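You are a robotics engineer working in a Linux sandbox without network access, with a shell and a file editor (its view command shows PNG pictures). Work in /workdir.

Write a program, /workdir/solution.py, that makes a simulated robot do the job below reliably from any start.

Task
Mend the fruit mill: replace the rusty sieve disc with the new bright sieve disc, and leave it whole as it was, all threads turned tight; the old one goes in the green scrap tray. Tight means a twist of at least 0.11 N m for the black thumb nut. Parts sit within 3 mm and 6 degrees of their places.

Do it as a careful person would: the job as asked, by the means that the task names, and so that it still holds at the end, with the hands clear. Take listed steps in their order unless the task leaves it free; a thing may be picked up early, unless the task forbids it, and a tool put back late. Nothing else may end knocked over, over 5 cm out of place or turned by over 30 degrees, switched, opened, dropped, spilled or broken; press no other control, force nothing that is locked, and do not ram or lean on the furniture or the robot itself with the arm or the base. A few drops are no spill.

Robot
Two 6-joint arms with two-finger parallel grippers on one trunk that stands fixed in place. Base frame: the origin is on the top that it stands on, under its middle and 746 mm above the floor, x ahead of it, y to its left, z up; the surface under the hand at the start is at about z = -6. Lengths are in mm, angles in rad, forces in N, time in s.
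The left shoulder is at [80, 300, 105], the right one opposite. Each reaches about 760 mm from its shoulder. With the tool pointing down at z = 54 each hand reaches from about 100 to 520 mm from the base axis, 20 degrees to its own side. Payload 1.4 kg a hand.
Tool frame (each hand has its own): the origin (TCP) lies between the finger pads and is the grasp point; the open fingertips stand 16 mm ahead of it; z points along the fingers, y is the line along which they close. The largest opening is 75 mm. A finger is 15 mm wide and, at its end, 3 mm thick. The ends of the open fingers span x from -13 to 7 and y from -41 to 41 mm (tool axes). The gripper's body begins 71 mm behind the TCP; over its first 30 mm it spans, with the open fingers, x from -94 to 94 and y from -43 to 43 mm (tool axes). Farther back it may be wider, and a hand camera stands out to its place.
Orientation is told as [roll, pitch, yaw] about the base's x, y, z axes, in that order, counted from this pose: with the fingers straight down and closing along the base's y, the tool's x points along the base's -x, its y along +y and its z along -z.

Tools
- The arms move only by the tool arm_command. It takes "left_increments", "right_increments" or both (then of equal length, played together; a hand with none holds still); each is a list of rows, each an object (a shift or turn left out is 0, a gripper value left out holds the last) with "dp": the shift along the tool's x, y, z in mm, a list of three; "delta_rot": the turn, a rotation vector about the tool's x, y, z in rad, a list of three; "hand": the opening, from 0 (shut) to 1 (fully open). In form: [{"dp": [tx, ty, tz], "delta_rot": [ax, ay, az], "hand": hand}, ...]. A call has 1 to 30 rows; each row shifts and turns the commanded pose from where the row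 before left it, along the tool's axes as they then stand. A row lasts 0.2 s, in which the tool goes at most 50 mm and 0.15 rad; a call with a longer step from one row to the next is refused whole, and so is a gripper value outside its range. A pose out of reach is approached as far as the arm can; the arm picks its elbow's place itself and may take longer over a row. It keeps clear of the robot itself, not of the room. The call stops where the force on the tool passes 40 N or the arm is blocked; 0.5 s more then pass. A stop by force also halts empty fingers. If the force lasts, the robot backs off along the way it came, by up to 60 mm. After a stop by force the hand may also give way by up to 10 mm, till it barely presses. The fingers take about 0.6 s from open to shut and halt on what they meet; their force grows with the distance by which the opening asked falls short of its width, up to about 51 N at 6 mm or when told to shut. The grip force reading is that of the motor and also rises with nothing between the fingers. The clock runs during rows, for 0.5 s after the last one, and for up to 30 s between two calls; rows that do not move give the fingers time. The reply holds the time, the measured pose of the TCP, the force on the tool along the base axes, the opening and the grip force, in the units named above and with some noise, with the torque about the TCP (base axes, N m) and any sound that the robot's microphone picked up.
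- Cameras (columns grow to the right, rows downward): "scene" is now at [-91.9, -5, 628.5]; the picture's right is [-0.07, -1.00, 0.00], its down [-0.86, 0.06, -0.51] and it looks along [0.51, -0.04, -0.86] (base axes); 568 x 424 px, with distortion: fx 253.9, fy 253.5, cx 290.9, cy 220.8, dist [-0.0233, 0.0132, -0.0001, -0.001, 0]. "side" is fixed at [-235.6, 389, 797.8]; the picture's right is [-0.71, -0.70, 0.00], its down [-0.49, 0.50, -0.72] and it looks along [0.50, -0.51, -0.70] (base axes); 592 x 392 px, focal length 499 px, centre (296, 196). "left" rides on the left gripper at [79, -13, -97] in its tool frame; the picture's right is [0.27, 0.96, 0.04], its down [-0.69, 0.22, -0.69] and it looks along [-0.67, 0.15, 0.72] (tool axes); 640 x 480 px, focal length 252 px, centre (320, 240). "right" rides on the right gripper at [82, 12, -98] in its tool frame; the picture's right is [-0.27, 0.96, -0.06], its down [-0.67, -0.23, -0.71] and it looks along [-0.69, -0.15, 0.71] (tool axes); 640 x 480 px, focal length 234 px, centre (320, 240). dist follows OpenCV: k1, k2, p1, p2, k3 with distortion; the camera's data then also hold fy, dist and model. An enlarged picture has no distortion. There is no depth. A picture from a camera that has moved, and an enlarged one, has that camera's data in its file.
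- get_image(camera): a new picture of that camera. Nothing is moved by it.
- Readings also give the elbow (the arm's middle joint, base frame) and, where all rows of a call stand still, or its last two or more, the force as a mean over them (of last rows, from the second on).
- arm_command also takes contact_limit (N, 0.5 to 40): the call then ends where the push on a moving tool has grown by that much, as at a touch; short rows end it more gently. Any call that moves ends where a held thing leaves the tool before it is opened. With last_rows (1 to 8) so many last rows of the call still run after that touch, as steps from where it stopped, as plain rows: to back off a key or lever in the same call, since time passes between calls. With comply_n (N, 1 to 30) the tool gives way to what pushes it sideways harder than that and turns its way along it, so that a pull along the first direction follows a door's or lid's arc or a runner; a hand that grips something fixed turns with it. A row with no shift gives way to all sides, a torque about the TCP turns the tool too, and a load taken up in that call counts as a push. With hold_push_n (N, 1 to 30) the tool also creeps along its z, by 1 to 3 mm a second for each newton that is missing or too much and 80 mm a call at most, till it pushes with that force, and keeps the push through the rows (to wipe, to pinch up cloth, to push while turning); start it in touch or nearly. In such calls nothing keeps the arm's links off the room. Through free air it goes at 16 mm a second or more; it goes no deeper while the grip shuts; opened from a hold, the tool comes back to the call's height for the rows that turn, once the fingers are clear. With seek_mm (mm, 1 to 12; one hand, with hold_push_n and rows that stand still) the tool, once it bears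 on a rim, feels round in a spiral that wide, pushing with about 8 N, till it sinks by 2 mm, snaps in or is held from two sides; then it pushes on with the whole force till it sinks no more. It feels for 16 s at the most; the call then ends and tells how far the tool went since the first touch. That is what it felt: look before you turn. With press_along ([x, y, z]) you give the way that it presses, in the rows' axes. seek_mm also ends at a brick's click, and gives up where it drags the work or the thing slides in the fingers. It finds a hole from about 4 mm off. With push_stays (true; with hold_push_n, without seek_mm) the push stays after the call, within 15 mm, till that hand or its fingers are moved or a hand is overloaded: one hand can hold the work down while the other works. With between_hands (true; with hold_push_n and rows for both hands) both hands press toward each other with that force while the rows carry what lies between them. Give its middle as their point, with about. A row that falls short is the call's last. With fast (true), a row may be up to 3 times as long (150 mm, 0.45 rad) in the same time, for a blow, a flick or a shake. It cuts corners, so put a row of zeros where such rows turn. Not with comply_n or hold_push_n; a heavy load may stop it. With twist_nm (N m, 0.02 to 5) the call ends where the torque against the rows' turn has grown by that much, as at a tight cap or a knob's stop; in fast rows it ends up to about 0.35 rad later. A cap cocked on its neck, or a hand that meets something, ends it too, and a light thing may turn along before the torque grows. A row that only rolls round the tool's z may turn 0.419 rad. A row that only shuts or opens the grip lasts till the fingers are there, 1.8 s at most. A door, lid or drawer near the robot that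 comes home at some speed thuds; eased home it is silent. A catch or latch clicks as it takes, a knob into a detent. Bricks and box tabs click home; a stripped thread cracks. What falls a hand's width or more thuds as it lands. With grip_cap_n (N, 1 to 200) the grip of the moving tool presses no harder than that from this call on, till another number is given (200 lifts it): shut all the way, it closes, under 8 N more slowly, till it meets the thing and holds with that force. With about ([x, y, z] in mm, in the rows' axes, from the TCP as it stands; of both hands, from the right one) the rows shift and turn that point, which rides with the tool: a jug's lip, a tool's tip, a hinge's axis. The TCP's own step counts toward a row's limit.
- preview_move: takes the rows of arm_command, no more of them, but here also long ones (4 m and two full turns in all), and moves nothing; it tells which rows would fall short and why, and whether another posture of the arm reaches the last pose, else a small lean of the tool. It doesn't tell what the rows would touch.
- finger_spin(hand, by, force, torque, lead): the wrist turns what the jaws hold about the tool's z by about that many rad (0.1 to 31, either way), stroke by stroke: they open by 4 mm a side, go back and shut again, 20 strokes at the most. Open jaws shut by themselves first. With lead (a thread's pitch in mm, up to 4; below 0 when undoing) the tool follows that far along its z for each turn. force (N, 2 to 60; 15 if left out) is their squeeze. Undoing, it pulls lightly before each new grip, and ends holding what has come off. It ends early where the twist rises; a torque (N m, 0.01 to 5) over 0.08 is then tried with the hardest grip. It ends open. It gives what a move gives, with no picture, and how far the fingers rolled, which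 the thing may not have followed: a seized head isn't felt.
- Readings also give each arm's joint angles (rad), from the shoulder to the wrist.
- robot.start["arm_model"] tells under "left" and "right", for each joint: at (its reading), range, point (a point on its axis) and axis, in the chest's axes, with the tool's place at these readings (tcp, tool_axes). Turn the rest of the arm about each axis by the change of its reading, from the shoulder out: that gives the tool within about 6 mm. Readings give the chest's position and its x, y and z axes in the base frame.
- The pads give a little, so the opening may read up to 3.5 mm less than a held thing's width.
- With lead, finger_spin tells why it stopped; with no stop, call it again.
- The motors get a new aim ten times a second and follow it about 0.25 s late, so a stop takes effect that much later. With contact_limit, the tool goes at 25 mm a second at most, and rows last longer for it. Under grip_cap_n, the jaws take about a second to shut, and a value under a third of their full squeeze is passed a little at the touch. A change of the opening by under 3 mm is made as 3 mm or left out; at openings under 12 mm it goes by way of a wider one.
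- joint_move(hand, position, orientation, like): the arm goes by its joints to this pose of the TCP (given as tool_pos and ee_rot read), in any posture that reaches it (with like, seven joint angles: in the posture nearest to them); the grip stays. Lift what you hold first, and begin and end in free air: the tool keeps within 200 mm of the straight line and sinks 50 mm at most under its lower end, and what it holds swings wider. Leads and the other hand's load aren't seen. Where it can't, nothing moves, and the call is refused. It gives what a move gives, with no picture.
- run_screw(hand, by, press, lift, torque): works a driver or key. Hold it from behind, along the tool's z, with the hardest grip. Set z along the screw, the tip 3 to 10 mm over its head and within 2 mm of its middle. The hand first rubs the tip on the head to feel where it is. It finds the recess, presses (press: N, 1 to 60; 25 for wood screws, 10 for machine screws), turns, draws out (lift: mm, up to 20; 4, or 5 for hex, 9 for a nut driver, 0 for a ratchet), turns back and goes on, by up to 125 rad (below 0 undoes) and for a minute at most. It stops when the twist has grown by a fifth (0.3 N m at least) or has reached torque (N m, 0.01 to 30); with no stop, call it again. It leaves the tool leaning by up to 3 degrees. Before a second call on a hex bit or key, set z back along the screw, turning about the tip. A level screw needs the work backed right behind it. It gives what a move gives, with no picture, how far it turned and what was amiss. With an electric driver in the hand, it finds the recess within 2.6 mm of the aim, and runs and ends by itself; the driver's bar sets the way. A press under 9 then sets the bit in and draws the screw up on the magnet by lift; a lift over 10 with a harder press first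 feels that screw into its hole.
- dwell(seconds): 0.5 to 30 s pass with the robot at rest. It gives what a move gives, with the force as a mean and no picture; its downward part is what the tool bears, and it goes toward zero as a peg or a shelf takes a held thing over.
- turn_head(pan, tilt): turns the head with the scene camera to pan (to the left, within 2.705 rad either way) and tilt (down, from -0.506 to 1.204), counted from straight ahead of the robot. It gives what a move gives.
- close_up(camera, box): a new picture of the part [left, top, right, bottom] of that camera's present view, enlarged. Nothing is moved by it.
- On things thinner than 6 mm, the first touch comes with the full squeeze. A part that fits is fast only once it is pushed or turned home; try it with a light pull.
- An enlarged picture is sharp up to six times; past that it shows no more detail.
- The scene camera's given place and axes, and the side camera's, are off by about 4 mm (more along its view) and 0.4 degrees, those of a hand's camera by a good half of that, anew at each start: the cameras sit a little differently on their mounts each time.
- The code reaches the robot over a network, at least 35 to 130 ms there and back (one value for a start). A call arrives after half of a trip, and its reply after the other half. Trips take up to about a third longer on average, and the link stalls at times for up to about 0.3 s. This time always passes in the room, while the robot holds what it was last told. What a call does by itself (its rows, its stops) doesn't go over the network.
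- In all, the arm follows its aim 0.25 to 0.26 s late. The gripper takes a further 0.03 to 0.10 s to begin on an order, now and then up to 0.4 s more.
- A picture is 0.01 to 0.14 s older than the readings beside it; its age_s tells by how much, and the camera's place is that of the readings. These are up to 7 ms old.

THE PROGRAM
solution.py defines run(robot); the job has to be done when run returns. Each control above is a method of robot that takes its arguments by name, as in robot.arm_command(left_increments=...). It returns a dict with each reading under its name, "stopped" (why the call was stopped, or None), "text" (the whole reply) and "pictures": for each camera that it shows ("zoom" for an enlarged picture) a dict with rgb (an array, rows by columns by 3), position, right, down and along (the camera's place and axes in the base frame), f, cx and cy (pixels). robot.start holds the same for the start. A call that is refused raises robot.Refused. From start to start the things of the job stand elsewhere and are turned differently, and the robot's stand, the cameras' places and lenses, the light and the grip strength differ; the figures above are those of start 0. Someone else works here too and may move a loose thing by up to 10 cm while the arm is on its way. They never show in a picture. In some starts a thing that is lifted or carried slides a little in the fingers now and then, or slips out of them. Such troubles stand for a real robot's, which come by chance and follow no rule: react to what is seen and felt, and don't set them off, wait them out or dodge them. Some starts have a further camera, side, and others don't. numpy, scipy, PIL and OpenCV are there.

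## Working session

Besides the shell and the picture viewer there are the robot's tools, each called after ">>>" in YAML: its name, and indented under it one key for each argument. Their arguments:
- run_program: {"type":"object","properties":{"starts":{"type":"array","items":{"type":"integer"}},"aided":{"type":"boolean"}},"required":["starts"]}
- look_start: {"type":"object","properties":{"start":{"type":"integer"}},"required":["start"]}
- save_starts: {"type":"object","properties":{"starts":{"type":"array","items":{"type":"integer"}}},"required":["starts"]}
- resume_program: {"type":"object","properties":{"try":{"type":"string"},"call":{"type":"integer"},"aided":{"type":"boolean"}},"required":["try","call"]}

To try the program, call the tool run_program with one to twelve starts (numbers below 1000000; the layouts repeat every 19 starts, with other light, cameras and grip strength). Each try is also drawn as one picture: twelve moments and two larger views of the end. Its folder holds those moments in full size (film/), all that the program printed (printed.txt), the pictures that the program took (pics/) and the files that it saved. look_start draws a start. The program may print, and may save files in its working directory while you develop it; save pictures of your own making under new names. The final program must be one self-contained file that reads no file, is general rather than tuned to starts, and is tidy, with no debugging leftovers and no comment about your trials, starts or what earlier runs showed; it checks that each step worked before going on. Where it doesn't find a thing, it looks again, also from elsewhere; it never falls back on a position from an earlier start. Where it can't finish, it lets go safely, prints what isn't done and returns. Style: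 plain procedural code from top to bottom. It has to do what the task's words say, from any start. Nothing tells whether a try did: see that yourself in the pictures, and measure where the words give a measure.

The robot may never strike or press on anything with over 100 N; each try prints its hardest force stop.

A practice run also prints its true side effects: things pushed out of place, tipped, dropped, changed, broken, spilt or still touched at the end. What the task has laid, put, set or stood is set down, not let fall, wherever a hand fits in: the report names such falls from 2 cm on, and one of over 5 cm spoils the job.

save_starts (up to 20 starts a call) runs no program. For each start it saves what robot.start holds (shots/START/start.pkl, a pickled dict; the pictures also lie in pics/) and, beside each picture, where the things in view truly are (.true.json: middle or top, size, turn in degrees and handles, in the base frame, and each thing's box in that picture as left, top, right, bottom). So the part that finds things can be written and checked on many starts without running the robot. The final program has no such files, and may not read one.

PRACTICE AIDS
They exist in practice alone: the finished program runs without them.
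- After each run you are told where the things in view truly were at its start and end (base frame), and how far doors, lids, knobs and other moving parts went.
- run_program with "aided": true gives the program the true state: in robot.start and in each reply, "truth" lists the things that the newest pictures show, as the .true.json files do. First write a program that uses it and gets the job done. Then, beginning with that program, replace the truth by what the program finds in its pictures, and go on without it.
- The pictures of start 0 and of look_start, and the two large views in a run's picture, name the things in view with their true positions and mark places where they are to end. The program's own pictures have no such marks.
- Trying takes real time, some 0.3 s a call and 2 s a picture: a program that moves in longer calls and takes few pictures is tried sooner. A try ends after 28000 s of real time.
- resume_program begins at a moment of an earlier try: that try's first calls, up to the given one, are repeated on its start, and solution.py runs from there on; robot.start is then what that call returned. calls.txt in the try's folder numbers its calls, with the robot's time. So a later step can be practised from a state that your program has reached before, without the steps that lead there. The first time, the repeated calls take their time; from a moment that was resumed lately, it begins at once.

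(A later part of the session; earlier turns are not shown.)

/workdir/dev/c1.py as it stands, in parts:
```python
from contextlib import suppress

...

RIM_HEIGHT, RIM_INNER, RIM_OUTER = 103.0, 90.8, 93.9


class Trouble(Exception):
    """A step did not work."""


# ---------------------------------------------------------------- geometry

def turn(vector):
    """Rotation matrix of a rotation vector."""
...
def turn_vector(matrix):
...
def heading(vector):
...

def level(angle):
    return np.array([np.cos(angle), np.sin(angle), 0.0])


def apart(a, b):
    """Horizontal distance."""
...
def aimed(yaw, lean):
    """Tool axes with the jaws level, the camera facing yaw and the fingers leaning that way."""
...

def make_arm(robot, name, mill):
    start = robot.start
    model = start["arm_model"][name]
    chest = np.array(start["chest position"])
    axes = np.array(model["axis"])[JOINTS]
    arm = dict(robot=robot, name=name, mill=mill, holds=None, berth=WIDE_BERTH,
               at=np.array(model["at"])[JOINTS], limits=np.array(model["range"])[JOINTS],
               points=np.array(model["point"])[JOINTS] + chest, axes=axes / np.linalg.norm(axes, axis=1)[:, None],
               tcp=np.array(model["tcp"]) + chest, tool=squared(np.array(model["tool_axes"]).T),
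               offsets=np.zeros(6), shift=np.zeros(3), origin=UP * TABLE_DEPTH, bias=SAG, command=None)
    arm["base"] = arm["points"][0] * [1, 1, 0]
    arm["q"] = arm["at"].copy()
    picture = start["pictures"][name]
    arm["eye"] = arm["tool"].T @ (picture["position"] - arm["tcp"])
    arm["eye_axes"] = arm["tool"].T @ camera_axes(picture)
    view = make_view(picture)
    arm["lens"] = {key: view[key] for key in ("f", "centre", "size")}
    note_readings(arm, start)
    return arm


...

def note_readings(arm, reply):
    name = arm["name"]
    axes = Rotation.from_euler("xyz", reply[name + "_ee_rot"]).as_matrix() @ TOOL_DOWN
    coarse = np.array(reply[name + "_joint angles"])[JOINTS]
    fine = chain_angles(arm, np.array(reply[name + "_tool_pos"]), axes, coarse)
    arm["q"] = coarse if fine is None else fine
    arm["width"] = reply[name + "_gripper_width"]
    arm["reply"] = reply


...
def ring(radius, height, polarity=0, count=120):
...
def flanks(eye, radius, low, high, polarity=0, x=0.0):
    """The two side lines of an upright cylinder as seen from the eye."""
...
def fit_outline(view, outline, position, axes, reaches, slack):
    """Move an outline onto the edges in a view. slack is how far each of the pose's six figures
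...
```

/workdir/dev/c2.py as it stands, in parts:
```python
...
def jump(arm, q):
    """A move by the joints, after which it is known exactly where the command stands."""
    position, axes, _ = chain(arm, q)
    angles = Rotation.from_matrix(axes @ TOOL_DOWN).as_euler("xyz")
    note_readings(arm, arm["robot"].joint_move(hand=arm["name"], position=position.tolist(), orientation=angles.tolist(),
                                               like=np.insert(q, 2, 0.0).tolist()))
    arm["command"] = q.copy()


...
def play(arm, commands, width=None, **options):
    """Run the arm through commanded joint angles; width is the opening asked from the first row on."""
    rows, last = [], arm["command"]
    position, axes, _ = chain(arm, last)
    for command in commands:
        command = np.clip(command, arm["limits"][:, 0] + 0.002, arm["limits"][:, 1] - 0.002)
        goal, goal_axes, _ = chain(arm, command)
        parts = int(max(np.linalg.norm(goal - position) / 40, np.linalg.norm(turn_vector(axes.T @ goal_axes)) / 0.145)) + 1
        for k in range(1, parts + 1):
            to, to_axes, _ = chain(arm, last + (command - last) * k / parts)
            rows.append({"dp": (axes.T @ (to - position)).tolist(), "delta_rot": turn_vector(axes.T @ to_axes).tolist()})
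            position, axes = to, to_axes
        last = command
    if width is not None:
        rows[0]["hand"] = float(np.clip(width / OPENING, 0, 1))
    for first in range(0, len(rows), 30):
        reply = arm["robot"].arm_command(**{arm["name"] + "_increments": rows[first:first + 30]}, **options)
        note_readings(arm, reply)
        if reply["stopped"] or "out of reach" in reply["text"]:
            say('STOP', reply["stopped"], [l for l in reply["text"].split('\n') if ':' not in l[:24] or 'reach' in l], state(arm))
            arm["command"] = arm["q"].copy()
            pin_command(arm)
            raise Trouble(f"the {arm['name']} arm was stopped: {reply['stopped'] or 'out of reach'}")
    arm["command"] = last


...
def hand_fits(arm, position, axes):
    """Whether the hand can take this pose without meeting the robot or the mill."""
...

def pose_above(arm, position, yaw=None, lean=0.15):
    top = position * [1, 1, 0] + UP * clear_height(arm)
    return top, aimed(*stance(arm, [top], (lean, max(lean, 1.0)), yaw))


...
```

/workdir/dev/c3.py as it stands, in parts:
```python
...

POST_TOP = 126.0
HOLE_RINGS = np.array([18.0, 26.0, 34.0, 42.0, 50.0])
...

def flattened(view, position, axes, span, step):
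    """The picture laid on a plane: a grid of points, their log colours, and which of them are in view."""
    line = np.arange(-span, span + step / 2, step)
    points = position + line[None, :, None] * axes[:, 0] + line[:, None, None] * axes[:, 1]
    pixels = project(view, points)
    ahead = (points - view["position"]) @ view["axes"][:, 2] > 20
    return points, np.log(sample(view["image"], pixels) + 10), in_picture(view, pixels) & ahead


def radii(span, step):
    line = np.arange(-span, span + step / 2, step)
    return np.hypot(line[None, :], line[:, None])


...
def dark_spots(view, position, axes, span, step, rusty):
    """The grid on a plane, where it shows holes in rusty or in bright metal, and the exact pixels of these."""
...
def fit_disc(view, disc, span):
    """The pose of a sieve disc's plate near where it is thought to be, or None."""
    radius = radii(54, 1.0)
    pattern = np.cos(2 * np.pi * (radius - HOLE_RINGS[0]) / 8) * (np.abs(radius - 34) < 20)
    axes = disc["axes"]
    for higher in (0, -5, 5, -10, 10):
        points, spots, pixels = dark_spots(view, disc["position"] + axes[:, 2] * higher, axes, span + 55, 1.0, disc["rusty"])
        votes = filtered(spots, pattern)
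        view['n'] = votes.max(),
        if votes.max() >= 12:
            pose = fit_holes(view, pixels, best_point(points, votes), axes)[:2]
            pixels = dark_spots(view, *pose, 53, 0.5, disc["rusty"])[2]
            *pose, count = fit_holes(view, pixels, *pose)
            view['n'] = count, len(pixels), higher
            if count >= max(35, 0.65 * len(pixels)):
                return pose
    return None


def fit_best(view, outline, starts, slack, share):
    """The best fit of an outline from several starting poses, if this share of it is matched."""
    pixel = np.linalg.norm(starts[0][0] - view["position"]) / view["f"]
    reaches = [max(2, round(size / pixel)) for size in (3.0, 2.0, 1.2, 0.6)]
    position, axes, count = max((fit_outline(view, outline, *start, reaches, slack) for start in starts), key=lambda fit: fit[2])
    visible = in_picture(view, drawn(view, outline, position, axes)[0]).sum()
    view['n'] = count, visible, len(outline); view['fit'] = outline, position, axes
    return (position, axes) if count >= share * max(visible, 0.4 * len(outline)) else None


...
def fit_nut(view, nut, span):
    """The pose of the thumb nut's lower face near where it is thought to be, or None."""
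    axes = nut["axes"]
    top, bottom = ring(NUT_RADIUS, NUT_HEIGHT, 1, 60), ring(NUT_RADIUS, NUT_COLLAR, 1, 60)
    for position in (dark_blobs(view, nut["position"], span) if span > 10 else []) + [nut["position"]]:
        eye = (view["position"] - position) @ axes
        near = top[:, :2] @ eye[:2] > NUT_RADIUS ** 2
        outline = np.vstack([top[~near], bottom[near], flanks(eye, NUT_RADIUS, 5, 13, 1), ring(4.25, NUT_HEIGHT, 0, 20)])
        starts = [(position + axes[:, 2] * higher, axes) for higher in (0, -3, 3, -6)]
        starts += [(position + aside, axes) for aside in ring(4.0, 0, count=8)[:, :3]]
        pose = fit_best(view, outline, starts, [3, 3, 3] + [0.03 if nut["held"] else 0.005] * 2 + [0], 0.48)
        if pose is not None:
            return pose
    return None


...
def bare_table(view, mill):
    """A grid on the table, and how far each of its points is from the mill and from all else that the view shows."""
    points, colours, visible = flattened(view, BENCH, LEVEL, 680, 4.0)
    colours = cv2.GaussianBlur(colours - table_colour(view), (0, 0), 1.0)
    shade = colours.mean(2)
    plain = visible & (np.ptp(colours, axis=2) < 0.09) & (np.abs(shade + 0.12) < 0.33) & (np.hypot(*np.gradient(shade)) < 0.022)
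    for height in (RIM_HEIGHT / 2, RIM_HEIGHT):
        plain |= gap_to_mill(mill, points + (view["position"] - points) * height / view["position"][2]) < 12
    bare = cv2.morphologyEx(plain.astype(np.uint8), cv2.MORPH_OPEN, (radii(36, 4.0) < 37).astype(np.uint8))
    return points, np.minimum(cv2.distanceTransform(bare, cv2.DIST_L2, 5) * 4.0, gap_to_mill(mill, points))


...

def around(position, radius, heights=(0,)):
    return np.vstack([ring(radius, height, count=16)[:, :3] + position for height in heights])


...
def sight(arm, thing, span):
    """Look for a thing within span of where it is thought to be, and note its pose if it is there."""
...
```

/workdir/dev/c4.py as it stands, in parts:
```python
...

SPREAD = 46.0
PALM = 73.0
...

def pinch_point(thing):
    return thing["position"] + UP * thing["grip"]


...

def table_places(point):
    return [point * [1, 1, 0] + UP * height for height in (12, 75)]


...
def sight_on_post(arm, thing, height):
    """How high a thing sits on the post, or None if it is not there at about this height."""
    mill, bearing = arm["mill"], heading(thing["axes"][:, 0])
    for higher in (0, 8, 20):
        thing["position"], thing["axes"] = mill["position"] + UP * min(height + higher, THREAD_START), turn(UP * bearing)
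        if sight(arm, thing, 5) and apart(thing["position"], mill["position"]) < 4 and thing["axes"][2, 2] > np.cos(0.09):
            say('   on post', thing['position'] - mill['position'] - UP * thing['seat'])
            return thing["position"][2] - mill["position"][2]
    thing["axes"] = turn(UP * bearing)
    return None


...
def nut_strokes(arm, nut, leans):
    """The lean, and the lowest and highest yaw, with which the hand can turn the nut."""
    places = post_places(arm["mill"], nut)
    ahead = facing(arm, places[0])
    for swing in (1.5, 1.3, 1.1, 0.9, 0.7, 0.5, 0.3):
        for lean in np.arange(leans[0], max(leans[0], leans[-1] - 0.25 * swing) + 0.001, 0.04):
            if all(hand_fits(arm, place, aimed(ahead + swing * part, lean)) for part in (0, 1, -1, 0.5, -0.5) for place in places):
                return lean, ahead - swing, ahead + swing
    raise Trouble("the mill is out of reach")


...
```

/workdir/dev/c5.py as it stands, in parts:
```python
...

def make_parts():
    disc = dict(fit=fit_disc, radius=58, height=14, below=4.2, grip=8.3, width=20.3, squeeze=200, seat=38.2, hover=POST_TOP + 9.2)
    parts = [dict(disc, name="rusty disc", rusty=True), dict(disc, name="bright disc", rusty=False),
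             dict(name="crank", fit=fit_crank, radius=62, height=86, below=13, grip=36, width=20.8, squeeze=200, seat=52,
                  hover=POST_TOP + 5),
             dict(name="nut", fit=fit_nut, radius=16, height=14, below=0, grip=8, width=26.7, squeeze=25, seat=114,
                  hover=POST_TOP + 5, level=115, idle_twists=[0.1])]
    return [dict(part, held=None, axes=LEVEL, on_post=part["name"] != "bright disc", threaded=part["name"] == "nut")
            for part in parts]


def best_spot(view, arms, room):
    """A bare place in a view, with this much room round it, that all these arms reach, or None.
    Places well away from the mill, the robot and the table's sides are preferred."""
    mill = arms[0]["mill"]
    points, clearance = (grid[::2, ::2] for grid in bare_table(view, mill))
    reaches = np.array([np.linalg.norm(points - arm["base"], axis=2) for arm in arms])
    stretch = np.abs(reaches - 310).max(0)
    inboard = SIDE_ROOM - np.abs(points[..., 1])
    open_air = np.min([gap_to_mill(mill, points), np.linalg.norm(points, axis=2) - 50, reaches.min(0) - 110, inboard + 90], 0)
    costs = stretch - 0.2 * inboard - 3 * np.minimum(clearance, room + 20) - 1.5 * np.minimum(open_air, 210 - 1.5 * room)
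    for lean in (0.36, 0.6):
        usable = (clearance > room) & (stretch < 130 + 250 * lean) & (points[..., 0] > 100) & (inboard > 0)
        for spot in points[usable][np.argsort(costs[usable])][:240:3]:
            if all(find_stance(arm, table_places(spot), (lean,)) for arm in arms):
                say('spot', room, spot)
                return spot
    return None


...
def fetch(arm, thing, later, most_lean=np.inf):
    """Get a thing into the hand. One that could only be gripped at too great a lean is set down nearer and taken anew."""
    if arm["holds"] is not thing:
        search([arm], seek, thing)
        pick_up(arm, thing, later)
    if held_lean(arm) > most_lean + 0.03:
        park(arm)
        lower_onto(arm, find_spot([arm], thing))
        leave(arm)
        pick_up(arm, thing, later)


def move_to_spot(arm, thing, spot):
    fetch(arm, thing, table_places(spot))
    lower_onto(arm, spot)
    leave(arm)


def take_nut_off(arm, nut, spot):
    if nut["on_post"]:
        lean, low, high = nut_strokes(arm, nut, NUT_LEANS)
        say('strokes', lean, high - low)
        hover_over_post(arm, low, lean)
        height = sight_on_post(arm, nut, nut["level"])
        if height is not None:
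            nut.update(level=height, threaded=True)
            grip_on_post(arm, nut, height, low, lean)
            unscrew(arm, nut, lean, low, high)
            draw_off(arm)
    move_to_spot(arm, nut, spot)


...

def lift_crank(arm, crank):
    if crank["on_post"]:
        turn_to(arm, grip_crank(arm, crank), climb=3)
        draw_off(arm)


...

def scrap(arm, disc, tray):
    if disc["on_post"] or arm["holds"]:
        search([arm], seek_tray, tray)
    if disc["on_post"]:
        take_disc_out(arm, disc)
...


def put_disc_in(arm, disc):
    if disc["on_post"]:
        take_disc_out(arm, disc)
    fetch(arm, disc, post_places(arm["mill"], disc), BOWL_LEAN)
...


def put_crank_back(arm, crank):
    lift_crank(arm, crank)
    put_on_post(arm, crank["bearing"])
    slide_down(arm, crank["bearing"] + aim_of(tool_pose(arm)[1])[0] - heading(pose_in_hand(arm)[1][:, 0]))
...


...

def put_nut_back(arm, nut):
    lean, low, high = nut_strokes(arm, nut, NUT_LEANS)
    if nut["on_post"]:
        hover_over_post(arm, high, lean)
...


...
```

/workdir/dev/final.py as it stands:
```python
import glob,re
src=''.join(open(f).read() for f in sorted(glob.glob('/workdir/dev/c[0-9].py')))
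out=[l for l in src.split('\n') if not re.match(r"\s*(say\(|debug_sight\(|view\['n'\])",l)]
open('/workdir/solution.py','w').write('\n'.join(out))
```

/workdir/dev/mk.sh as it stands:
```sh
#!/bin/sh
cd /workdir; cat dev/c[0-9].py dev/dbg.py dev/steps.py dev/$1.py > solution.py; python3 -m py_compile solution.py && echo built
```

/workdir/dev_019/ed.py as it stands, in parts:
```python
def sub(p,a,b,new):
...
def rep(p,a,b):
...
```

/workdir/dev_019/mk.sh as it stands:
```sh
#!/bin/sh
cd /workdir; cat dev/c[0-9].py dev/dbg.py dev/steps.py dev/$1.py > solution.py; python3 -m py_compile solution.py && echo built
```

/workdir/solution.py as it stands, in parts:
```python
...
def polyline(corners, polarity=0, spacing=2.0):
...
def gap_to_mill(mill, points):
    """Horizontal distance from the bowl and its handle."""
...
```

```bash
cd /workdir && awk 'length>120 {print FILENAME": "FNR": "length}' solution.py | tr '\n' ' ' && python3 - <<'E'
exec(open('/workdir/dev/ed.py').read())
sub('c1.py','from contextlib','class Trouble','''"""Replace the fruit mill's rusty sieve disc with the bright one.

Both arms are first calibrated on the rim of the mill's bowl. From then on all positions are in one
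frame: the base's axes, with z = 0 on the table. Lengths are in mm, angles in rad, torques in N m.
"""

from contextlib import suppress

import cv2
import numpy as np
from scipy.ndimage import gaussian_filter1d
from scipy.optimize import least_squares
from scipy.spatial.transform import Rotation

UP = np.array([0.0, 0.0, 1.0])
LEVEL = np.eye(3)

# The robot.
TOOL_DOWN = np.diag([-1.0, 1.0, -1.0])
JOINTS = [0, 1, 3, 4, 5, 6]                 # which of the seven readings are joints that move
OPENING = 75.0
PINCH = np.array([0.0, 0.0, 11.6])          # where the fingertips grip, from the TCP
LEAST_ELBOW_BEND = 0.5
STIFFNESS = np.array([80.0, 80.0, 80.0, 10.0, 10.0, 10.0])
FRICTION_LAG = np.array([7.0, 17.0, 15.0, 13.0, 10.0, 12.0]) * 1e-3
SHAKE = FRICTION_LAG * [1, 1, -1, 1, 1, 1]
SAG = np.array([0.0, -4.0, -3.0, 0.0, 0.0, 0.0]) * 1e-3

# The work space.
BENCH = np.array([300.0, 0.0, 0.0])         # its middle
TABLE_DEPTH = 6.0                           # how far under the base the table is, until it is measured
SIDE_ROOM = 470.0                           # how far out the hands go to look or to set things down
CLEAR = 190.0                               # the height at which the fingers pass over everything
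WIDE_BERTH, NARROW_BERTH = 17.0, 2.0        # how near the hand may come to the mill and the trunk


''')
rep('c1.py','origin=UP * TABLE_DEPTH, bias=SAG, command=None)','origin=UP * TABLE_DEPTH, bias=SAG)')
rep('c1.py','    arm["q"] = arm["at"].copy()\n','    arm["q"] = arm["command"] = arm["at"].copy()\n')
rep('c1.py','def make_arm(robot, name, mill):\n','def make_arm(robot, name, mill):\n    """All that is known of an arm: its links, its camera, its calibration, its readings and what it holds."""\n')
rep('c1.py','def note_readings(arm, reply):\n','def note_readings(arm, reply):\n    """Take over a reply; the tool\'s pose tells the joint angles more finely than their own readings do."""\n')
rep('c1.py','def level(angle):\n','def level(angle):\n    """The horizontal unit vector with this heading."""\n')

rep('c2.py','''    note_readings(arm, arm["robot"].joint_move(hand=arm["name"], position=position.tolist(), orientation=angles.tolist(),
                                               like=np.insert(q, 2, 0.0).tolist()))
''','''    reply = arm["robot"].joint_move(hand=arm["name"], position=position.tolist(), orientation=angles.tolist(),
                                    like=np.insert(q, 2, 0.0).tolist())
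    note_readings(arm, reply)
''')
rep('c2.py','''        parts = int(max(np.linalg.norm(goal - position) / 40, np.linalg.norm(turn_vector(axes.T @ goal_axes)) / 0.145)) + 1
''','''        way, swing = np.linalg.norm(goal - position), np.linalg.norm(turn_vector(axes.T @ goal_axes))
        parts = int(max(way / 40, swing / 0.145)) + 1
''')
rep('c2.py','''            rows.append({"dp": (axes.T @ (to - position)).tolist(), "delta_rot": turn_vector(axes.T @ to_axes).tolist()})
''','''            rows.append({"dp": (axes.T @ (to - position)).tolist(),
                         "delta_rot": turn_vector(axes.T @ to_axes).tolist()})
''')
rep('c2.py','def pose_above(arm, position, yaw=None, lean=0.15):\n','def pose_above(arm, position, yaw=None, lean=0.15):\n    """A pose clear above a position, as near to this yaw and lean as the arm can take."""\n')

sub('c3.py','POST_TOP = 126.0','def flattened','''RIM_HEIGHT, RIM_INNER, RIM_OUTER = 103.0, 90.8, 93.9
POST_TOP = 126.0
HOLE_RINGS = np.array([18.0, 26.0, 34.0, 42.0, 50.0])
NUT_RADIUS, NUT_HEIGHT, NUT_COLLAR = 14.15, 14.0, 4.0
PADDLE = np.array([[-14.2, -12.6, -1.4], [-50.2, -20.2, -9.0], [-52.2, 20.3, 9.3], [-12.9, 12.3, 9.3]])
KNOB = np.array([66.3, 0.0, 70.0])


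''')
rep('c3.py','def radii(span, step):\n','def radii(span, step):\n    """How far each point of a square grid is from its middle."""\n')
rep('c3.py','''        points, spots, pixels = dark_spots(view, disc["position"] + axes[:, 2] * higher, axes, span + 55, 1.0, disc["rusty"])
''','''        position = disc["position"] + axes[:, 2] * higher
        points, spots, pixels = dark_spots(view, position, axes, span + 55, 1.0, disc["rusty"])
''')
rep('c3.py','''    position, axes, count = max((fit_outline(view, outline, *start, reaches, slack) for start in starts), key=lambda fit: fit[2])
''','''    fits = [fit_outline(view, outline, *start, reaches, slack) for start in starts]
    position, axes, count = max(fits, key=lambda fit: fit[2])
''')
rep('c3.py','''        outline = np.vstack([top[~near], bottom[near], flanks(eye, NUT_RADIUS, 5, 13, 1), ring(4.25, NUT_HEIGHT, 0, 20)])
''','''        outline = np.vstack([top[~near], bottom[near], flanks(eye, NUT_RADIUS, 5, 13, 1), bore])
''')
rep('c3.py','''ring(NUT_RADIUS, NUT_COLLAR, 1, 60)
''','''ring(NUT_RADIUS, NUT_COLLAR, 1, 60)
    bore = ring(4.25, NUT_HEIGHT, 0, 20)
''')
rep('c3.py','''    plain = visible & (np.ptp(colours, axis=2) < 0.09) & (np.abs(shade + 0.12) < 0.33) & (np.hypot(*np.gradient(shade)) < 0.022)
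''','''    smooth = np.hypot(*np.gradient(shade)) < 0.022
    plain = visible & smooth & (np.ptp(colours, axis=2) < 0.09) & (np.abs(shade + 0.12) < 0.33)
''')
rep('c3.py','def around(position, radius, heights=(0,)):\n','def around(position, radius, heights=(0,)):\n    """Points on level circles round a position."""\n')

sub('c4.py','SPREAD = 46.0','def pinch_point','''SPREAD = 46.0                               # the opening with which the fingers go round a part
PALM = 73.0                                 # how far the post may come up between the fingers
OVER_POST = POST_TOP + 20.0
LEAST_LEAN, BOWL_LEAN, TABLE_LEAN = 0.2, 0.4, 0.72
NUT_LEANS = (0.18, 0.6)
THREAD_START = 121.5                        # the nut's height where its thread catches
RISE_PER_RAD = 1.25 / (2 * np.pi)
TIGHT = 0.11
JAMMED = 0.16                               # a twist that a nut should not meet while it runs free


''')
rep('c4.py','def table_places(point):\n','def table_places(point):\n    """Where the fingers are with a thing on the table, and on their way down to it."""\n')
rep('c4.py','''        thing["position"], thing["axes"] = mill["position"] + UP * min(height + higher, THREAD_START), turn(UP * bearing)
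        if sight(arm, thing, 5) and apart(thing["position"], mill["position"]) < 4 and thing["axes"][2, 2] > np.cos(0.09):
''','''        thing["position"] = mill["position"] + UP * min(height + higher, THREAD_START)
        thing["axes"] = turn(UP * bearing)
        seen = sight(arm, thing, 5)
        if seen and apart(thing["position"], mill["position"]) < 4 and thing["axes"][2, 2] > np.cos(0.09):
''')
rep('c4.py','''            if all(hand_fits(arm, place, aimed(ahead + swing * part, lean)) for part in (0, 1, -1, 0.5, -0.5) for place in places):
''','''            if all(hand_fits(arm, place, aimed(ahead + swing * part, lean))
                   for part in (0, 1, -1, 0.5, -0.5) for place in places):
''')

sub('c5.py','def make_parts','def best_spot','''def make_parts():
    """The rusty disc, the bright disc, the crank and the nut. From a part's origin it reaches up by height and down
    by below; it is taken at the height grip, where it has this width. seat and hover are the heights of its origin
    in the mill and just over the post."""
    disc = dict(fit=fit_disc, radius=58, height=14, below=4.2, grip=8.3, width=20.3, squeeze=200,
                seat=38.2, hover=POST_TOP + 9.2)
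    parts = [dict(disc, name="rusty disc", rusty=True),
             dict(disc, name="bright disc", rusty=False, on_post=False),
             dict(name="crank", fit=fit_crank, radius=62, height=86, below=13, grip=36, width=20.8, squeeze=200,
                  seat=52, hover=POST_TOP + 5),
             dict(name="nut", fit=fit_nut, radius=16, height=14, below=0, grip=8, width=26.7, squeeze=25,
                  seat=114, hover=POST_TOP + 5, threaded=True, level=115, idle_twists=[0.1])]
    return [{"held": None, "axes": LEVEL, "on_post": True, "threaded": False, **part} for part in parts]


''')
rep('c5.py','''    """Get a thing into the hand. One that could only be gripped at too great a lean is set down nearer and taken anew."""''',
'''    """Get a thing into the hand. If it can only be gripped at too great a lean, set it down nearer and take it anew."""''')
rep('c5.py','def move_to_spot(arm, thing, spot):\n','def move_to_spot(arm, thing, spot):\n    """Set a thing down at a place on the table."""\n')
rep('c5.py','def take_nut_off(arm, nut, spot):\n','def take_nut_off(arm, nut, spot):\n    """Unscrew the nut and set it down on the table."""\n')
rep('c5.py','def lift_crank(arm, crank):\n','def lift_crank(arm, crank):\n    """Draw the crank off the post, if it is there, and keep it in the hand."""\n')
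rep('c5.py','def scrap(arm, disc, tray):\n','def scrap(arm, disc, tray):\n    """Take the rusty disc out and lay it in the scrap tray."""\n')
rep('c5.py','def put_disc_in(arm, disc):\n','def put_disc_in(arm, disc):\n    """Seat the bright disc in the mill; if it has stuck on the post, take it off and begin again."""\n')
rep('c5.py','def put_crank_back(arm, crank):\n','def put_crank_back(arm, crank):\n    """Seat the crank on the disc, pointing the way it did."""\n')
rep('c5.py','def put_nut_back(arm, nut):\n','def put_nut_back(arm, nut):\n    """Screw the nut on and turn it tight; gives the twist that it took."""\n')
E
python3 dev/final.py; echo; awk 'length>120 {print FNR": "$0}' solution.py; python3 dev/lint.py solution.py v; wc -l solution.py; grep -n -E "say|debug|truth|open\(" solution.py; python3 -m pyflakes solution.py 2>&1 | head -3; python3 -m pycodestyle --max-line-length=120 solution.py 2>&1 | head
```

```text
solution.py: 300: 121 solution.py: 318: 123 solution.py: 321: 121 solution.py: 646: 125 solution.py: 661: 129 solution.py: 685: 121 solution.py: 699: 124 solution.py: 736: 128 solution.py: 1086: 121 solution.py: 1087: 122 solution.py: 1189: 131 solution.py: 1266: 130 solution.py: 1268: 121 solution.py: 1284: 126 solution.py: 1285: 121 solution.py: 1373: 122 
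719:                          polyline([[20, 6, 46], [55, 6, 46]], spacing=3), polyline([[20, -6, 46], [55, -6, 46]], spacing=3),
1314:     open_air = np.min([gap_to_mill(mill, points), np.linalg.norm(points, axis=2) - 50, reaches.min(0) - 110, inboard + 90], 0)
1315:     costs = stretch - 0.2 * inboard - 3 * np.minimum(clearance, room + 20) - 1.5 * np.minimum(open_air, 210 - 1.5 * room)
unused local view in make_arm
unused local polarity in polyline
unused local middle in pivot
unused local climb in pivot
unused local here in pivot
unused local axes in pivot
unused local leans in find_stance
unused local slack in fit_best
unused local pixel in fit_best
unused local reaches in fit_best
unused local position in around
unused local radius in around
unused local arm in lookouts
unused local mill in post_places
unused local point in table_places
unused {'run'}
1586 solution.py
python3.13: No module named pyflakes
python3.13: No module named pycodestyle
```

```bash
cd /workdir && python3 - <<'E'
exec(open('/workdir/dev/ed.py').read())
rep('c3.py','''                         polyline([[20, 6, 46], [55, 6, 46]], spacing=3), polyline([[20, -6, 46], [55, -6, 46]], spacing=3),
''','''                         polyline([[20, 6, 46], [55, 6, 46]], spacing=3),
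                         polyline([[20, -6, 46], [55, -6, 46]], spacing=3),
''')
sub('c5.py','    open_air = np.min(','    for lean in (0.36','''    from_robot = np.minimum(np.linalg.norm(points, axis=2) - 50, reaches.min(0) - 110)
    open_air = np.min([gap_to_mill(mill, points), from_robot, inboard + 90], 0).clip(max=210 - 1.5 * room)
    costs = stretch - 0.2 * inboard - 3 * clearance.clip(max=room + 20) - 1.5 * open_air
''')
E
python3 dev/final.py; awk 'length>120 {print FNR": "$0}' solution.py; python3 dev/lint.py solution.py; python3 dev/t26.py | head -4; md5sum solution.py; cp solution.py dev/final_v3.py.txt
```

```text
0 right [148.   0.] [ 284. -416.] 11 []
1 left [468.  16.] [460. 256.] 11 []
2 right [132.  88.] [ 380. -240.] 7 [[346.0, -157.0]]
3 left [ 124. -104.] [332. 456.] 12 []
96a8552916aa646a101d90b97655595f  solution.py
```

>>> run_program:
  starts: [1017,1018,1019,1020,1021,1022,1023,1024,1025,1026,1027,1028]

```text
start 1017: the program ran to its end; ended at 564 s after 298 calls; force stops 0; side effects: none; picture: runs/028_start1017/film.png
truly, at the start (base frame, mm): steel fruit mill middle [315.0, 32.0, 58.0], turned -106.0 degrees; bright sieve disc middle [342.0, 329.0, 13.0], turned -178.0 degrees; paddle crank middle [300.0, -21.0, 83.0], turned -106.0 degrees; black thumb nut middle [304.0, -8.0, 118.0], turned -132.0 degrees; rusty sieve disc middle [304.0, -8.0, 38.0], turned -106.0 degrees; scrap top [362.0, -238.0, -1.0], turned -88.0 degrees; sieve board middle [342.0, 308.0, -1.0], turned -88.0 degrees; green scrap tray middle [362.0, -238.0, 6.0], turned -88.0 degrees; fruit mill leaflet middle [615.0, -246.0, 127.0], turned -81.0 degrees
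truly, at the end (base frame, mm): steel fruit mill middle [315.0, 31.0, 58.0], turned -105.0 degrees; bright sieve disc middle [173.0, 21.0, 4.0], turned 136.0 degrees; paddle crank middle [324.0, 441.0, 10.0], turned 6.0 degrees; black thumb nut middle [350.0, -406.0, 2.0], turned 170.0 degrees; rusty sieve disc middle [362.0, -243.0, 8.0], turned -146.0 degrees; scrap top [362.0, -238.0, -1.0], turned -88.0 degrees; sieve board middle [342.0, 308.0, -1.0], turned -88.0 degrees; green scrap tray middle [362.0, -238.0, 6.0], turned -88.0 degrees
Trouble: the bright disc is not where it was.
Trouble: the bright disc is out of the right hand's reach.
Trouble: the bright disc is out of the right hand's reach.
Trouble: the bright disc is out of the right hand's reach.
Trouble: the bright disc is out of the right hand's reach.
Trouble: the bright disc is out of the right hand's reach.
Giving up: six tries have failed. Not done: bright disc into the mill, crank back on, nut back on and tight.

start 1018: the program ran to its end; ended at 1001 s after 472 calls; force stops 0; side effects: none; picture: runs/028_start1018/film.png
truly, at the start (base frame, mm): steel fruit mill middle [187.0, 25.0, 56.0], turned -93.0 degrees; bright sieve disc middle [351.0, 310.0, 11.0], turned 143.0 degrees; paddle crank middle [184.0, -30.0, 82.0], turned -93.0 degrees; black thumb nut middle [185.0, -17.0, 116.0], turned 168.0 degrees; rusty sieve disc middle [185.0, -17.0, 36.0], turned -93.0 degrees; scrap top [234.0, -337.0, -3.0], turned -66.0 degrees; sieve board middle [359.0, 291.0, -2.0], turned -130.0 degrees; fruit mill leaflet middle [487.0, -389.0, 126.0], turned -102.0 degrees; green scrap tray middle [234.0, -337.0, 4.0], turned -66.0 degrees
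truly, at the end (base frame, mm): steel fruit mill middle [187.0, 24.0, 56.0], turned -93.0 degrees; bright sieve disc middle [186.0, -18.0, 36.0], turned 133.0 degrees; paddle crank middle [185.0, -31.0, 82.0], turned -93.0 degrees; black thumb nut middle [185.0, -18.0, 114.0], turned 74.0 degrees; rusty sieve disc middle [233.0, -339.0, 6.0], turned 133.0 degrees; scrap top [234.0, -337.0, -3.0], turned -66.0 degrees; green scrap tray middle [234.0, -337.0, 4.0], turned -66.0 degrees; sieve board middle [359.0, 291.0, -2.0], turned -130.0 degrees; fruit mill leaflet middle [487.0, -389.0, 126.0], turned -102.0 degrees
The mill is mended; its nut was turned tight with about 0.28 N m.

start 1019: the program ran to its end; ended at 1007 s after 482 calls; force stops 0; side effects: none; picture: runs/028_start1019/film.png
truly, at the start (base frame, mm): steel fruit mill middle [236.0, 15.0, 61.0], turned -90.0 degrees; bright sieve disc middle [256.0, 337.0, 16.0], turned 160.0 degrees; paddle crank middle [236.0, -40.0, 86.0], turned -90.0 degrees; black thumb nut middle [236.0, -27.0, 120.0], turned -31.0 degrees; rusty sieve disc middle [236.0, -27.0, 41.0], turned -90.0 degrees; scrap top [248.0, -295.0, 2.0], turned -91.0 degrees; fruit mill leaflet middle [542.0, -262.0, 130.0], turned -89.0 degrees; sieve board middle [271.0, 329.0, 2.0], turned -89.0 degrees; green scrap tray middle [248.0, -295.0, 9.0], turned -91.0 degrees
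truly, at the end (base frame, mm): steel fruit mill middle [236.0, 13.0, 61.0], turned -90.0 degrees; bright sieve disc middle [237.0, -28.0, 41.0], turned 79.0 degrees; paddle crank middle [236.0, -41.0, 86.0], turned -89.0 degrees; black thumb nut middle [236.0, -29.0, 119.0], turned 47.0 degrees; rusty sieve disc middle [249.0, -300.0, 11.0], turned 160.0 degrees; scrap top [248.0, -295.0, 2.0], turned -91.0 degrees; sieve board middle [271.0, 329.0, 2.0], turned -89.0 degrees; green scrap tray middle [248.0, -295.0, 9.0], turned -91.0 degrees; fruit mill leaflet middle [542.0, -262.0, 130.0], turned -89.0 degrees
The mill is mended; its nut was turned tight with about 0.21 N m.

start 1020: the program ran to its end; ended at 989 s after 463 calls; force stops 0; side effects: none; picture: runs/028_start1020/film.png
truly, at the start (base frame, mm): steel fruit mill middle [247.0, 15.0, 61.0], turned -81.0 degrees; bright sieve disc middle [378.0, 317.0, 16.0], turned -32.0 degrees; paddle crank middle [256.0, -40.0, 86.0], turned -81.0 degrees; black thumb nut middle [254.0, -27.0, 121.0], turned -122.0 degrees; rusty sieve disc middle [254.0, -27.0, 41.0], turned -81.0 degrees; scrap top [307.0, -290.0, 2.0], turned -80.0 degrees; sieve board middle [368.0, 331.0, 2.0], turned -93.0 degrees; green scrap tray middle [307.0, -290.0, 9.0], turned -80.0 degrees; fruit mill leaflet middle [583.0, -245.0, 130.0], turned -93.0 degrees
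truly, at the end (base frame, mm): steel fruit mill middle [248.0, 13.0, 61.0], turned -80.0 degrees; bright sieve disc middle [256.0, -28.0, 41.0], turned -179.0 degrees; paddle crank middle [257.0, -40.0, 86.0], turned -80.0 degrees; black thumb nut middle [255.0, -28.0, 119.0], turned -24.0 degrees; rusty sieve disc middle [303.0, -295.0, 11.0], turned -158.0 degrees; scrap top [307.0, -290.0, 2.0], turned -80.0 degrees; green scrap tray middle [307.0, -290.0, 9.0], turned -80.0 degrees; sieve board middle [368.0, 331.0, 2.0], turned -93.0 degrees
The mill is mended; its nut was turned tight with about 0.22 N m.

start 1021: the program ran to its end; ended at 1051 s after 496 calls; force stops 0; side effects: none; picture: runs/028_start1021/film.png
truly, at the start (base frame, mm): steel fruit mill middle [201.0, 16.0, 60.0], turned -84.0 degrees; bright sieve disc middle [328.0, 350.0, 15.0], turned -166.0 degrees; paddle crank middle [206.0, -39.0, 86.0], turned -84.0 degrees; black thumb nut middle [205.0, -26.0, 118.0], turned -84.0 degrees; rusty sieve disc middle [205.0, -26.0, 40.0], turned -84.0 degrees; scrap top [291.0, -229.0, 1.0], turned -84.0 degrees; sieve board middle [333.0, 337.0, 2.0], turned -91.0 degrees; fruit mill leaflet middle [550.0, -252.0, 130.0], turned -88.0 degrees; green scrap tray middle [291.0, -229.0, 8.0], turned -84.0 degrees
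truly, at the end (base frame, mm): steel fruit mill middle [201.0, 15.0, 60.0], turned -84.0 degrees; bright sieve disc middle [206.0, -26.0, 40.0], turned 175.0 degrees; paddle crank middle [207.0, -39.0, 86.0], turned -83.0 degrees; black thumb nut middle [205.0, -27.0, 118.0], turned -30.0 degrees; rusty sieve disc middle [294.0, -230.0, 10.0], turned -159.0 degrees; scrap top [292.0, -229.0, 1.0], turned -84.0 degrees; sieve board middle [333.0, 337.0, 2.0], turned -91.0 degrees; green scrap tray middle [292.0, -229.0, 8.0], turned -84.0 degrees; fruit mill leaflet middle [550.0, -252.0, 130.0], turned -88.0 degrees
The mill is mended; its nut was turned tight with about 0.22 N m.

start 1022: the program ran to its end; ended at 1072 s after 498 calls; force stops 0; side effects: none; picture: runs/028_start1022/film.png
truly, at the start (base frame, mm): steel fruit mill middle [329.0, -20.0, 53.0], turned -58.0 degrees; bright sieve disc middle [288.0, 321.0, 8.0], turned -95.0 degrees; paddle crank middle [358.0, -67.0, 79.0], turned -58.0 degrees; black thumb nut middle [351.0, -56.0, 113.0], turned 155.0 degrees; rusty sieve disc middle [351.0, -56.0, 33.0], turned -58.0 degrees; scrap top [398.0, -328.0, -6.0], turned -65.0 degrees; green scrap tray middle [398.0, -328.0, 1.0], turned -65.0 degrees; sieve board middle [280.0, 311.0, -5.0], turned -107.0 degrees; fruit mill leaflet middle [663.0, -298.0, 123.0], turned -85.0 degrees
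truly, at the end (base frame, mm): steel fruit mill middle [329.0, -20.0, 53.0], turned -59.0 degrees; bright sieve disc middle [351.0, -57.0, 33.0], turned 137.0 degrees; paddle crank middle [357.0, -67.0, 79.0], turned -58.0 degrees; black thumb nut middle [351.0, -56.0, 111.0], turned 61.0 degrees; rusty sieve disc middle [401.0, -330.0, 3.0], turned -105.0 degrees; scrap top [398.0, -328.0, -6.0], turned -65.0 degrees; sieve board middle [280.0, 311.0, -5.0], turned -107.0 degrees; green scrap tray middle [398.0, -328.0, 1.0], turned -65.0 degrees
The mill is mended; its nut was turned tight with about 0.31 N m.

start 1023: the program ran to its end; ended at 1030 s after 493 calls; force stops 0; side effects: none; picture: runs/028_start1023/film.png
truly, at the start (base frame, mm): steel fruit mill middle [328.0, 9.0, 55.0], turned -89.0 degrees; bright sieve disc middle [346.0, 327.0, 10.0], turned -15.0 degrees; paddle crank middle [329.0, -46.0, 80.0], turned -89.0 degrees; black thumb nut middle [329.0, -33.0, 113.0], turned -89.0 degrees; rusty sieve disc middle [329.0, -33.0, 35.0], turned -89.0 degrees; scrap top [300.0, -306.0, -4.0], turned -60.0 degrees; sieve board middle [340.0, 341.0, -4.0], turned -89.0 degrees; green scrap tray middle [300.0, -306.0, 3.0], turned -60.0 degrees; fruit mill leaflet middle [583.0, -254.0, 125.0], turned -86.0 degrees
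truly, at the end (base frame, mm): steel fruit mill middle [328.0, 7.0, 55.0], turned -89.0 degrees; bright sieve disc middle [329.0, -35.0, 35.0], turned -99.0 degrees; paddle crank middle [329.0, -48.0, 80.0], turned -88.0 degrees; black thumb nut middle [328.0, -35.0, 113.0], turned -26.0 degrees; rusty sieve disc middle [303.0, -313.0, 5.0], turned -158.0 degrees; scrap top [301.0, -306.0, -4.0], turned -60.0 degrees; sieve board middle [340.0, 341.0, -4.0], turned -89.0 degrees; green scrap tray middle [301.0, -306.0, 3.0], turned -60.0 degrees
The mill is mended; its nut was turned tight with about 0.32 N m.

start 1024: the program ran to its end; ended at 1132 s after 527 calls; force stops 0; side effects: none; picture: runs/028_start1024/film.png
truly, at the start (base frame, mm): steel fruit mill middle [309.0, 80.0, 61.0], turned -114.0 degrees; bright sieve disc middle [443.0, 285.0, 16.0], turned 31.0 degrees; paddle crank middle [286.0, 30.0, 86.0], turned -114.0 degrees; black thumb nut middle [292.0, 42.0, 119.0], turned 106.0 degrees; rusty sieve disc middle [292.0, 42.0, 41.0], turned -114.0 degrees; scrap top [300.0, -267.0, 2.0], turned -120.0 degrees; sieve board middle [435.0, 305.0, 2.0], turned -121.0 degrees; green scrap tray middle [300.0, -267.0, 9.0], turned -120.0 degrees; fruit mill leaflet middle [570.0, -269.0, 130.0], turned -94.0 degrees
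truly, at the end (base frame, mm): steel fruit mill middle [309.0, 80.0, 61.0], turned -114.0 degrees; bright sieve disc middle [292.0, 42.0, 41.0], turned -101.0 degrees; paddle crank middle [286.0, 30.0, 86.0], turned -114.0 degrees; black thumb nut middle [291.0, 41.0, 119.0], turned -7.0 degrees; rusty sieve disc middle [299.0, -272.0, 11.0], turned -177.0 degrees; scrap top [300.0, -267.0, 2.0], turned -120.0 degrees; green scrap tray middle [300.0, -267.0, 9.0], turned -120.0 degrees; sieve board middle [435.0, 305.0, 2.0], turned -121.0 degrees; fruit mill leaflet middle [570.0, -269.0, 130.0], turned -94.0 degrees
The crank is not to be seen in the hand; going by how it was gripped.
The mill is mended; its nut was turned tight with about 0.25 N m.

start 1025: the program ran to its end; ended at 1214 s after 599 calls; force stops 0; side effects: none; picture: runs/028_start1025/film.png
truly, at the start (base frame, mm): steel fruit mill middle [331.0, 10.0, 59.0], turned -113.0 degrees; bright sieve disc middle [303.0, 320.0, 14.0], turned 0.0 degrees; paddle crank middle [310.0, -41.0, 85.0], turned -113.0 degrees; black thumb nut middle [315.0, -29.0, 117.0], turned -113.0 degrees; rusty sieve disc middle [315.0, -29.0, 39.0], turned -113.0 degrees; scrap top [372.0, -292.0, 0.0], turned -122.0 degrees; green scrap tray middle [372.0, -292.0, 7.0], turned -122.0 degrees; sieve board middle [280.0, 320.0, 1.0], turned -49.0 degrees; fruit mill leaflet middle [639.0, -212.0, 129.0], turned -81.0 degrees
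truly, at the end (base frame, mm): steel fruit mill middle [287.0, -29.0, 59.0], turned -118.0 degrees; bright sieve disc middle [267.0, -66.0, 39.0], turned -86.0 degrees; paddle crank middle [263.0, -79.0, 85.0], turned -110.0 degrees; black thumb nut middle [267.0, -67.0, 117.0], turned 0.0 degrees; rusty sieve disc middle [376.0, -296.0, 9.0], turned -159.0 degrees; scrap top [372.0, -292.0, 0.0], turned -122.0 degrees; sieve board middle [280.0, 320.0, 1.0], turned -49.0 degrees; green scrap tray middle [372.0, -292.0, 7.0], turned -122.0 degrees
Trouble: the left arm was stopped: stopped in row 10 (left hand): the held thing left the tool; the commanded pose is now the measured one.
Trouble: the rusty disc sticks on the post.
Trouble: the mill is not where it was.
The mill is mended; its nut was turned tight with about 0.25 N m.

start 1026: the program ran to its end; ended at 1018 s after 495 calls; force stops 0; side effects: none; picture: runs/028_start1026/film.png
truly, at the start (base frame, mm): steel fruit mill middle [329.0, -112.0, 57.0], turned -51.0 degrees; bright sieve disc middle [217.0, 179.0, 12.0], turned 43.0 degrees; paddle crank middle [364.0, -154.0, 83.0], turned -51.0 degrees; black thumb nut middle [355.0, -144.0, 115.0], turned -51.0 degrees; rusty sieve disc middle [355.0, -144.0, 37.0], turned -51.0 degrees; scrap top [436.0, -374.0, -2.0], turned -74.0 degrees; green scrap tray middle [436.0, -374.0, 5.0], turned -74.0 degrees; sieve board middle [242.0, 166.0, -1.0], turned -60.0 degrees; fruit mill leaflet middle [667.0, -389.0, 127.0], turned -73.0 degrees
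truly, at the end (base frame, mm): steel fruit mill middle [329.0, -112.0, 57.0], turned -51.0 degrees; bright sieve disc middle [356.0, -145.0, 37.0], turned -73.0 degrees; paddle crank middle [364.0, -154.0, 83.0], turned -50.0 degrees; black thumb nut middle [355.0, -145.0, 115.0], turned 7.0 degrees; rusty sieve disc middle [445.0, -376.0, 7.0], turned -86.0 degrees; scrap top [436.0, -374.0, -2.0], turned -74.0 degrees; green scrap tray middle [436.0, -374.0, 5.0], turned -74.0 degrees; sieve board middle [242.0, 166.0, -1.0], turned -60.0 degrees
The mill is mended; its nut was turned tight with about 0.33 N m.

start 1027: the program ran to its end; ended at 1053 s after 490 calls; force stops 0; side effects: none; picture: runs/028_start1027/film.png
truly, at the start (base frame, mm): steel fruit mill middle [261.0, 45.0, 59.0], turned -116.0 degrees; bright sieve disc middle [304.0, 334.0, 14.0], turned 88.0 degrees; paddle crank middle [237.0, -5.0, 84.0], turned -116.0 degrees; black thumb nut middle [243.0, 7.0, 117.0], turned -116.0 degrees; rusty sieve disc middle [243.0, 7.0, 39.0], turned -116.0 degrees; scrap top [419.0, -267.0, 0.0], turned -73.0 degrees; green scrap tray middle [419.0, -267.0, 7.0], turned -73.0 degrees; sieve board middle [325.0, 330.0, 0.0], turned -102.0 degrees; fruit mill leaflet middle [636.0, -262.0, 128.0], turned -82.0 degrees
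truly, at the end (base frame, mm): steel fruit mill middle [260.0, 43.0, 59.0], turned -114.0 degrees; bright sieve disc middle [244.0, 5.0, 39.0], turned 15.0 degrees; paddle crank middle [238.0, -7.0, 84.0], turned -114.0 degrees; black thumb nut middle [243.0, 4.0, 117.0], turned -62.0 degrees; rusty sieve disc middle [425.0, -270.0, 9.0], turned -167.0 degrees; scrap top [419.0, -267.0, 0.0], turned -73.0 degrees; sieve board middle [325.0, 330.0, 0.0], turned -102.0 degrees; green scrap tray middle [419.0, -267.0, 7.0], turned -73.0 degrees
The mill is mended; its nut was turned tight with about 0.24 N m.

start 1028: the program ran to its end; ended at 925 s after 457 calls; force stops 0; side effects: none; picture: runs/028_start1028/film.png
truly, at the start (base frame, mm): steel fruit mill middle [263.0, -8.0, 55.0], turned -74.0 degrees; bright sieve disc middle [302.0, 263.0, 10.0], turned 55.0 degrees; paddle crank middle [278.0, -61.0, 80.0], turned -74.0 degrees; black thumb nut middle [275.0, -49.0, 115.0], turned -93.0 degrees; rusty sieve disc middle [275.0, -49.0, 35.0], turned -74.0 degrees; scrap top [268.0, -355.0, -4.0], turned -65.0 degrees; fruit mill leaflet middle [538.0, -318.0, 124.0], turned -94.0 degrees; sieve board middle [300.0, 254.0, -4.0], turned -93.0 degrees; green scrap tray middle [268.0, -355.0, 3.0], turned -65.0 degrees
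truly, at the end (base frame, mm): steel fruit mill middle [263.0, -9.0, 55.0], turned -73.0 degrees; bright sieve disc middle [276.0, -49.0, 35.0], turned -80.0 degrees; paddle crank middle [279.0, -61.0, 80.0], turned -73.0 degrees; black thumb nut middle [275.0, -49.0, 113.0], turned 8.0 degrees; rusty sieve disc middle [263.0, -358.0, 5.0], turned -171.0 degrees; scrap top [268.0, -355.0, -4.0], turned -65.0 degrees; green scrap tray middle [268.0, -355.0, 3.0], turned -65.0 degrees; sieve board middle [300.0, 254.0, -4.0], turned -93.0 degrees; fruit mill leaflet middle [538.0, -318.0, 124.0], turned -94.0 degrees
The mill is mended; its nut was turned tight with about 0.28 N m.
```

View /workdir/runs/028_start1025/film.png

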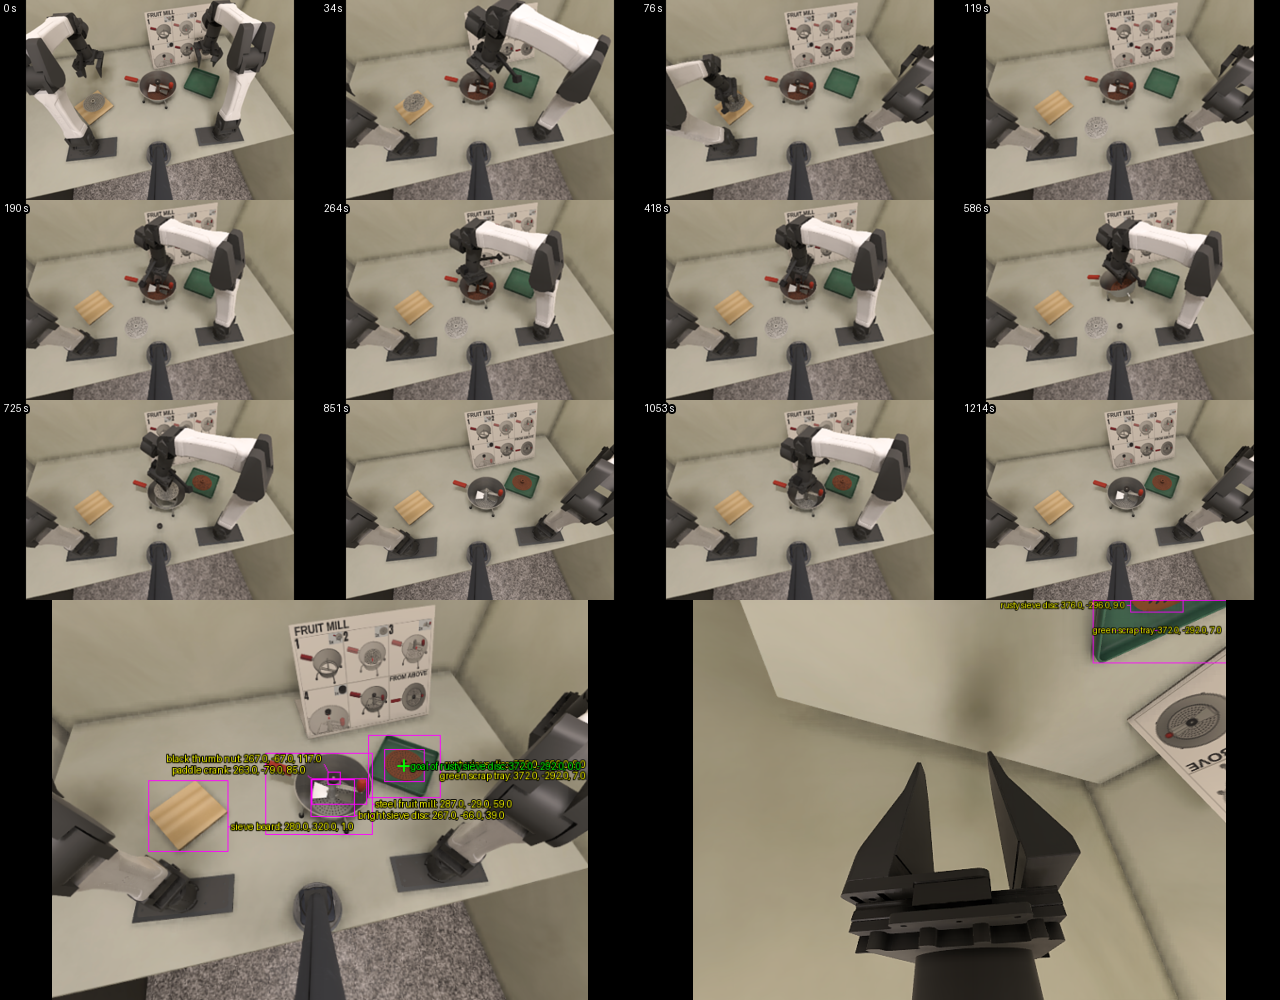

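```bash
cd /workdir && sed -n 225,300p runs/028_start1025/calls.txt | awk '{printf "%s %s %s; ", $1,$2,substr($4,1,5)}'; dev/mk.sh e13
```

```text
225 468.6 arm_c; 226 475.2 arm_c; 227 476.0 joint; 228 476.1 close; 229 478.5 arm_c; 230 481.9 arm_c; 231 482.0 close; 232 482.1 close; 233 485.6 arm_c; 234 488.8 arm_c; 235 490.3 arm_c; 236 492.7 arm_c; 237 495.3 arm_c; 238 498.2 arm_c; 239 499.0 joint; 240 499.8 arm_c; 241 500.6 arm_c; 242 501.7 arm_c; 243 503.7 arm_c; 244 504.7 arm_c; 245 505.5 joint; 246 505.6 close; 247 507.8 arm_c; 248 511.0 arm_c; 249 511.1 close; 250 511.2 close; 251 514.7 arm_c; 252 517.9 arm_c; 253 519.4 arm_c; 254 520.6 arm_c; 255 523.2 arm_c; 256 525.7 arm_c; 257 527.9 arm_c; 258 528.0 close; 259 528.3 close; 260 530.1 arm_c; 261 536.4 arm_c; 262 539.4 arm_c; 263 540.2 joint; 264 540.2 close; 265 543.5 arm_c; 266 544.2 joint; 267 544.3 close; 268 546.8 arm_c; 269 549.9 arm_c; 270 550.0 close; 271 550.1 close; 272 554.8 arm_c; 273 557.9 arm_c; 274 558.9 arm_c; 275 561.5 arm_c; 276 564.0 arm_c; 277 566.8 arm_c; 278 569.6 arm_c; 279 572.4 arm_c; 280 575.2 arm_c; 281 578.0 arm_c; 282 580.6 arm_c; 283 582.9 arm_c; 284 585.5 arm_c; 285 588.1 arm_c; 286 590.7 arm_c; 287 591.5 arm_c; 288 592.2 arm_c; 289 593.2 arm_c; 290 595.4 arm_c; 291 598.1 arm_c; 292 598.9 joint; 293 599.0 close; 294 602.2 arm_c; 295 603.0 joint; 296 603.0 close; 297 603.9 arm_c; 298 604.6 arm_c; 299 605.4 arm_c; 300 606.8 arm_c; built
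```

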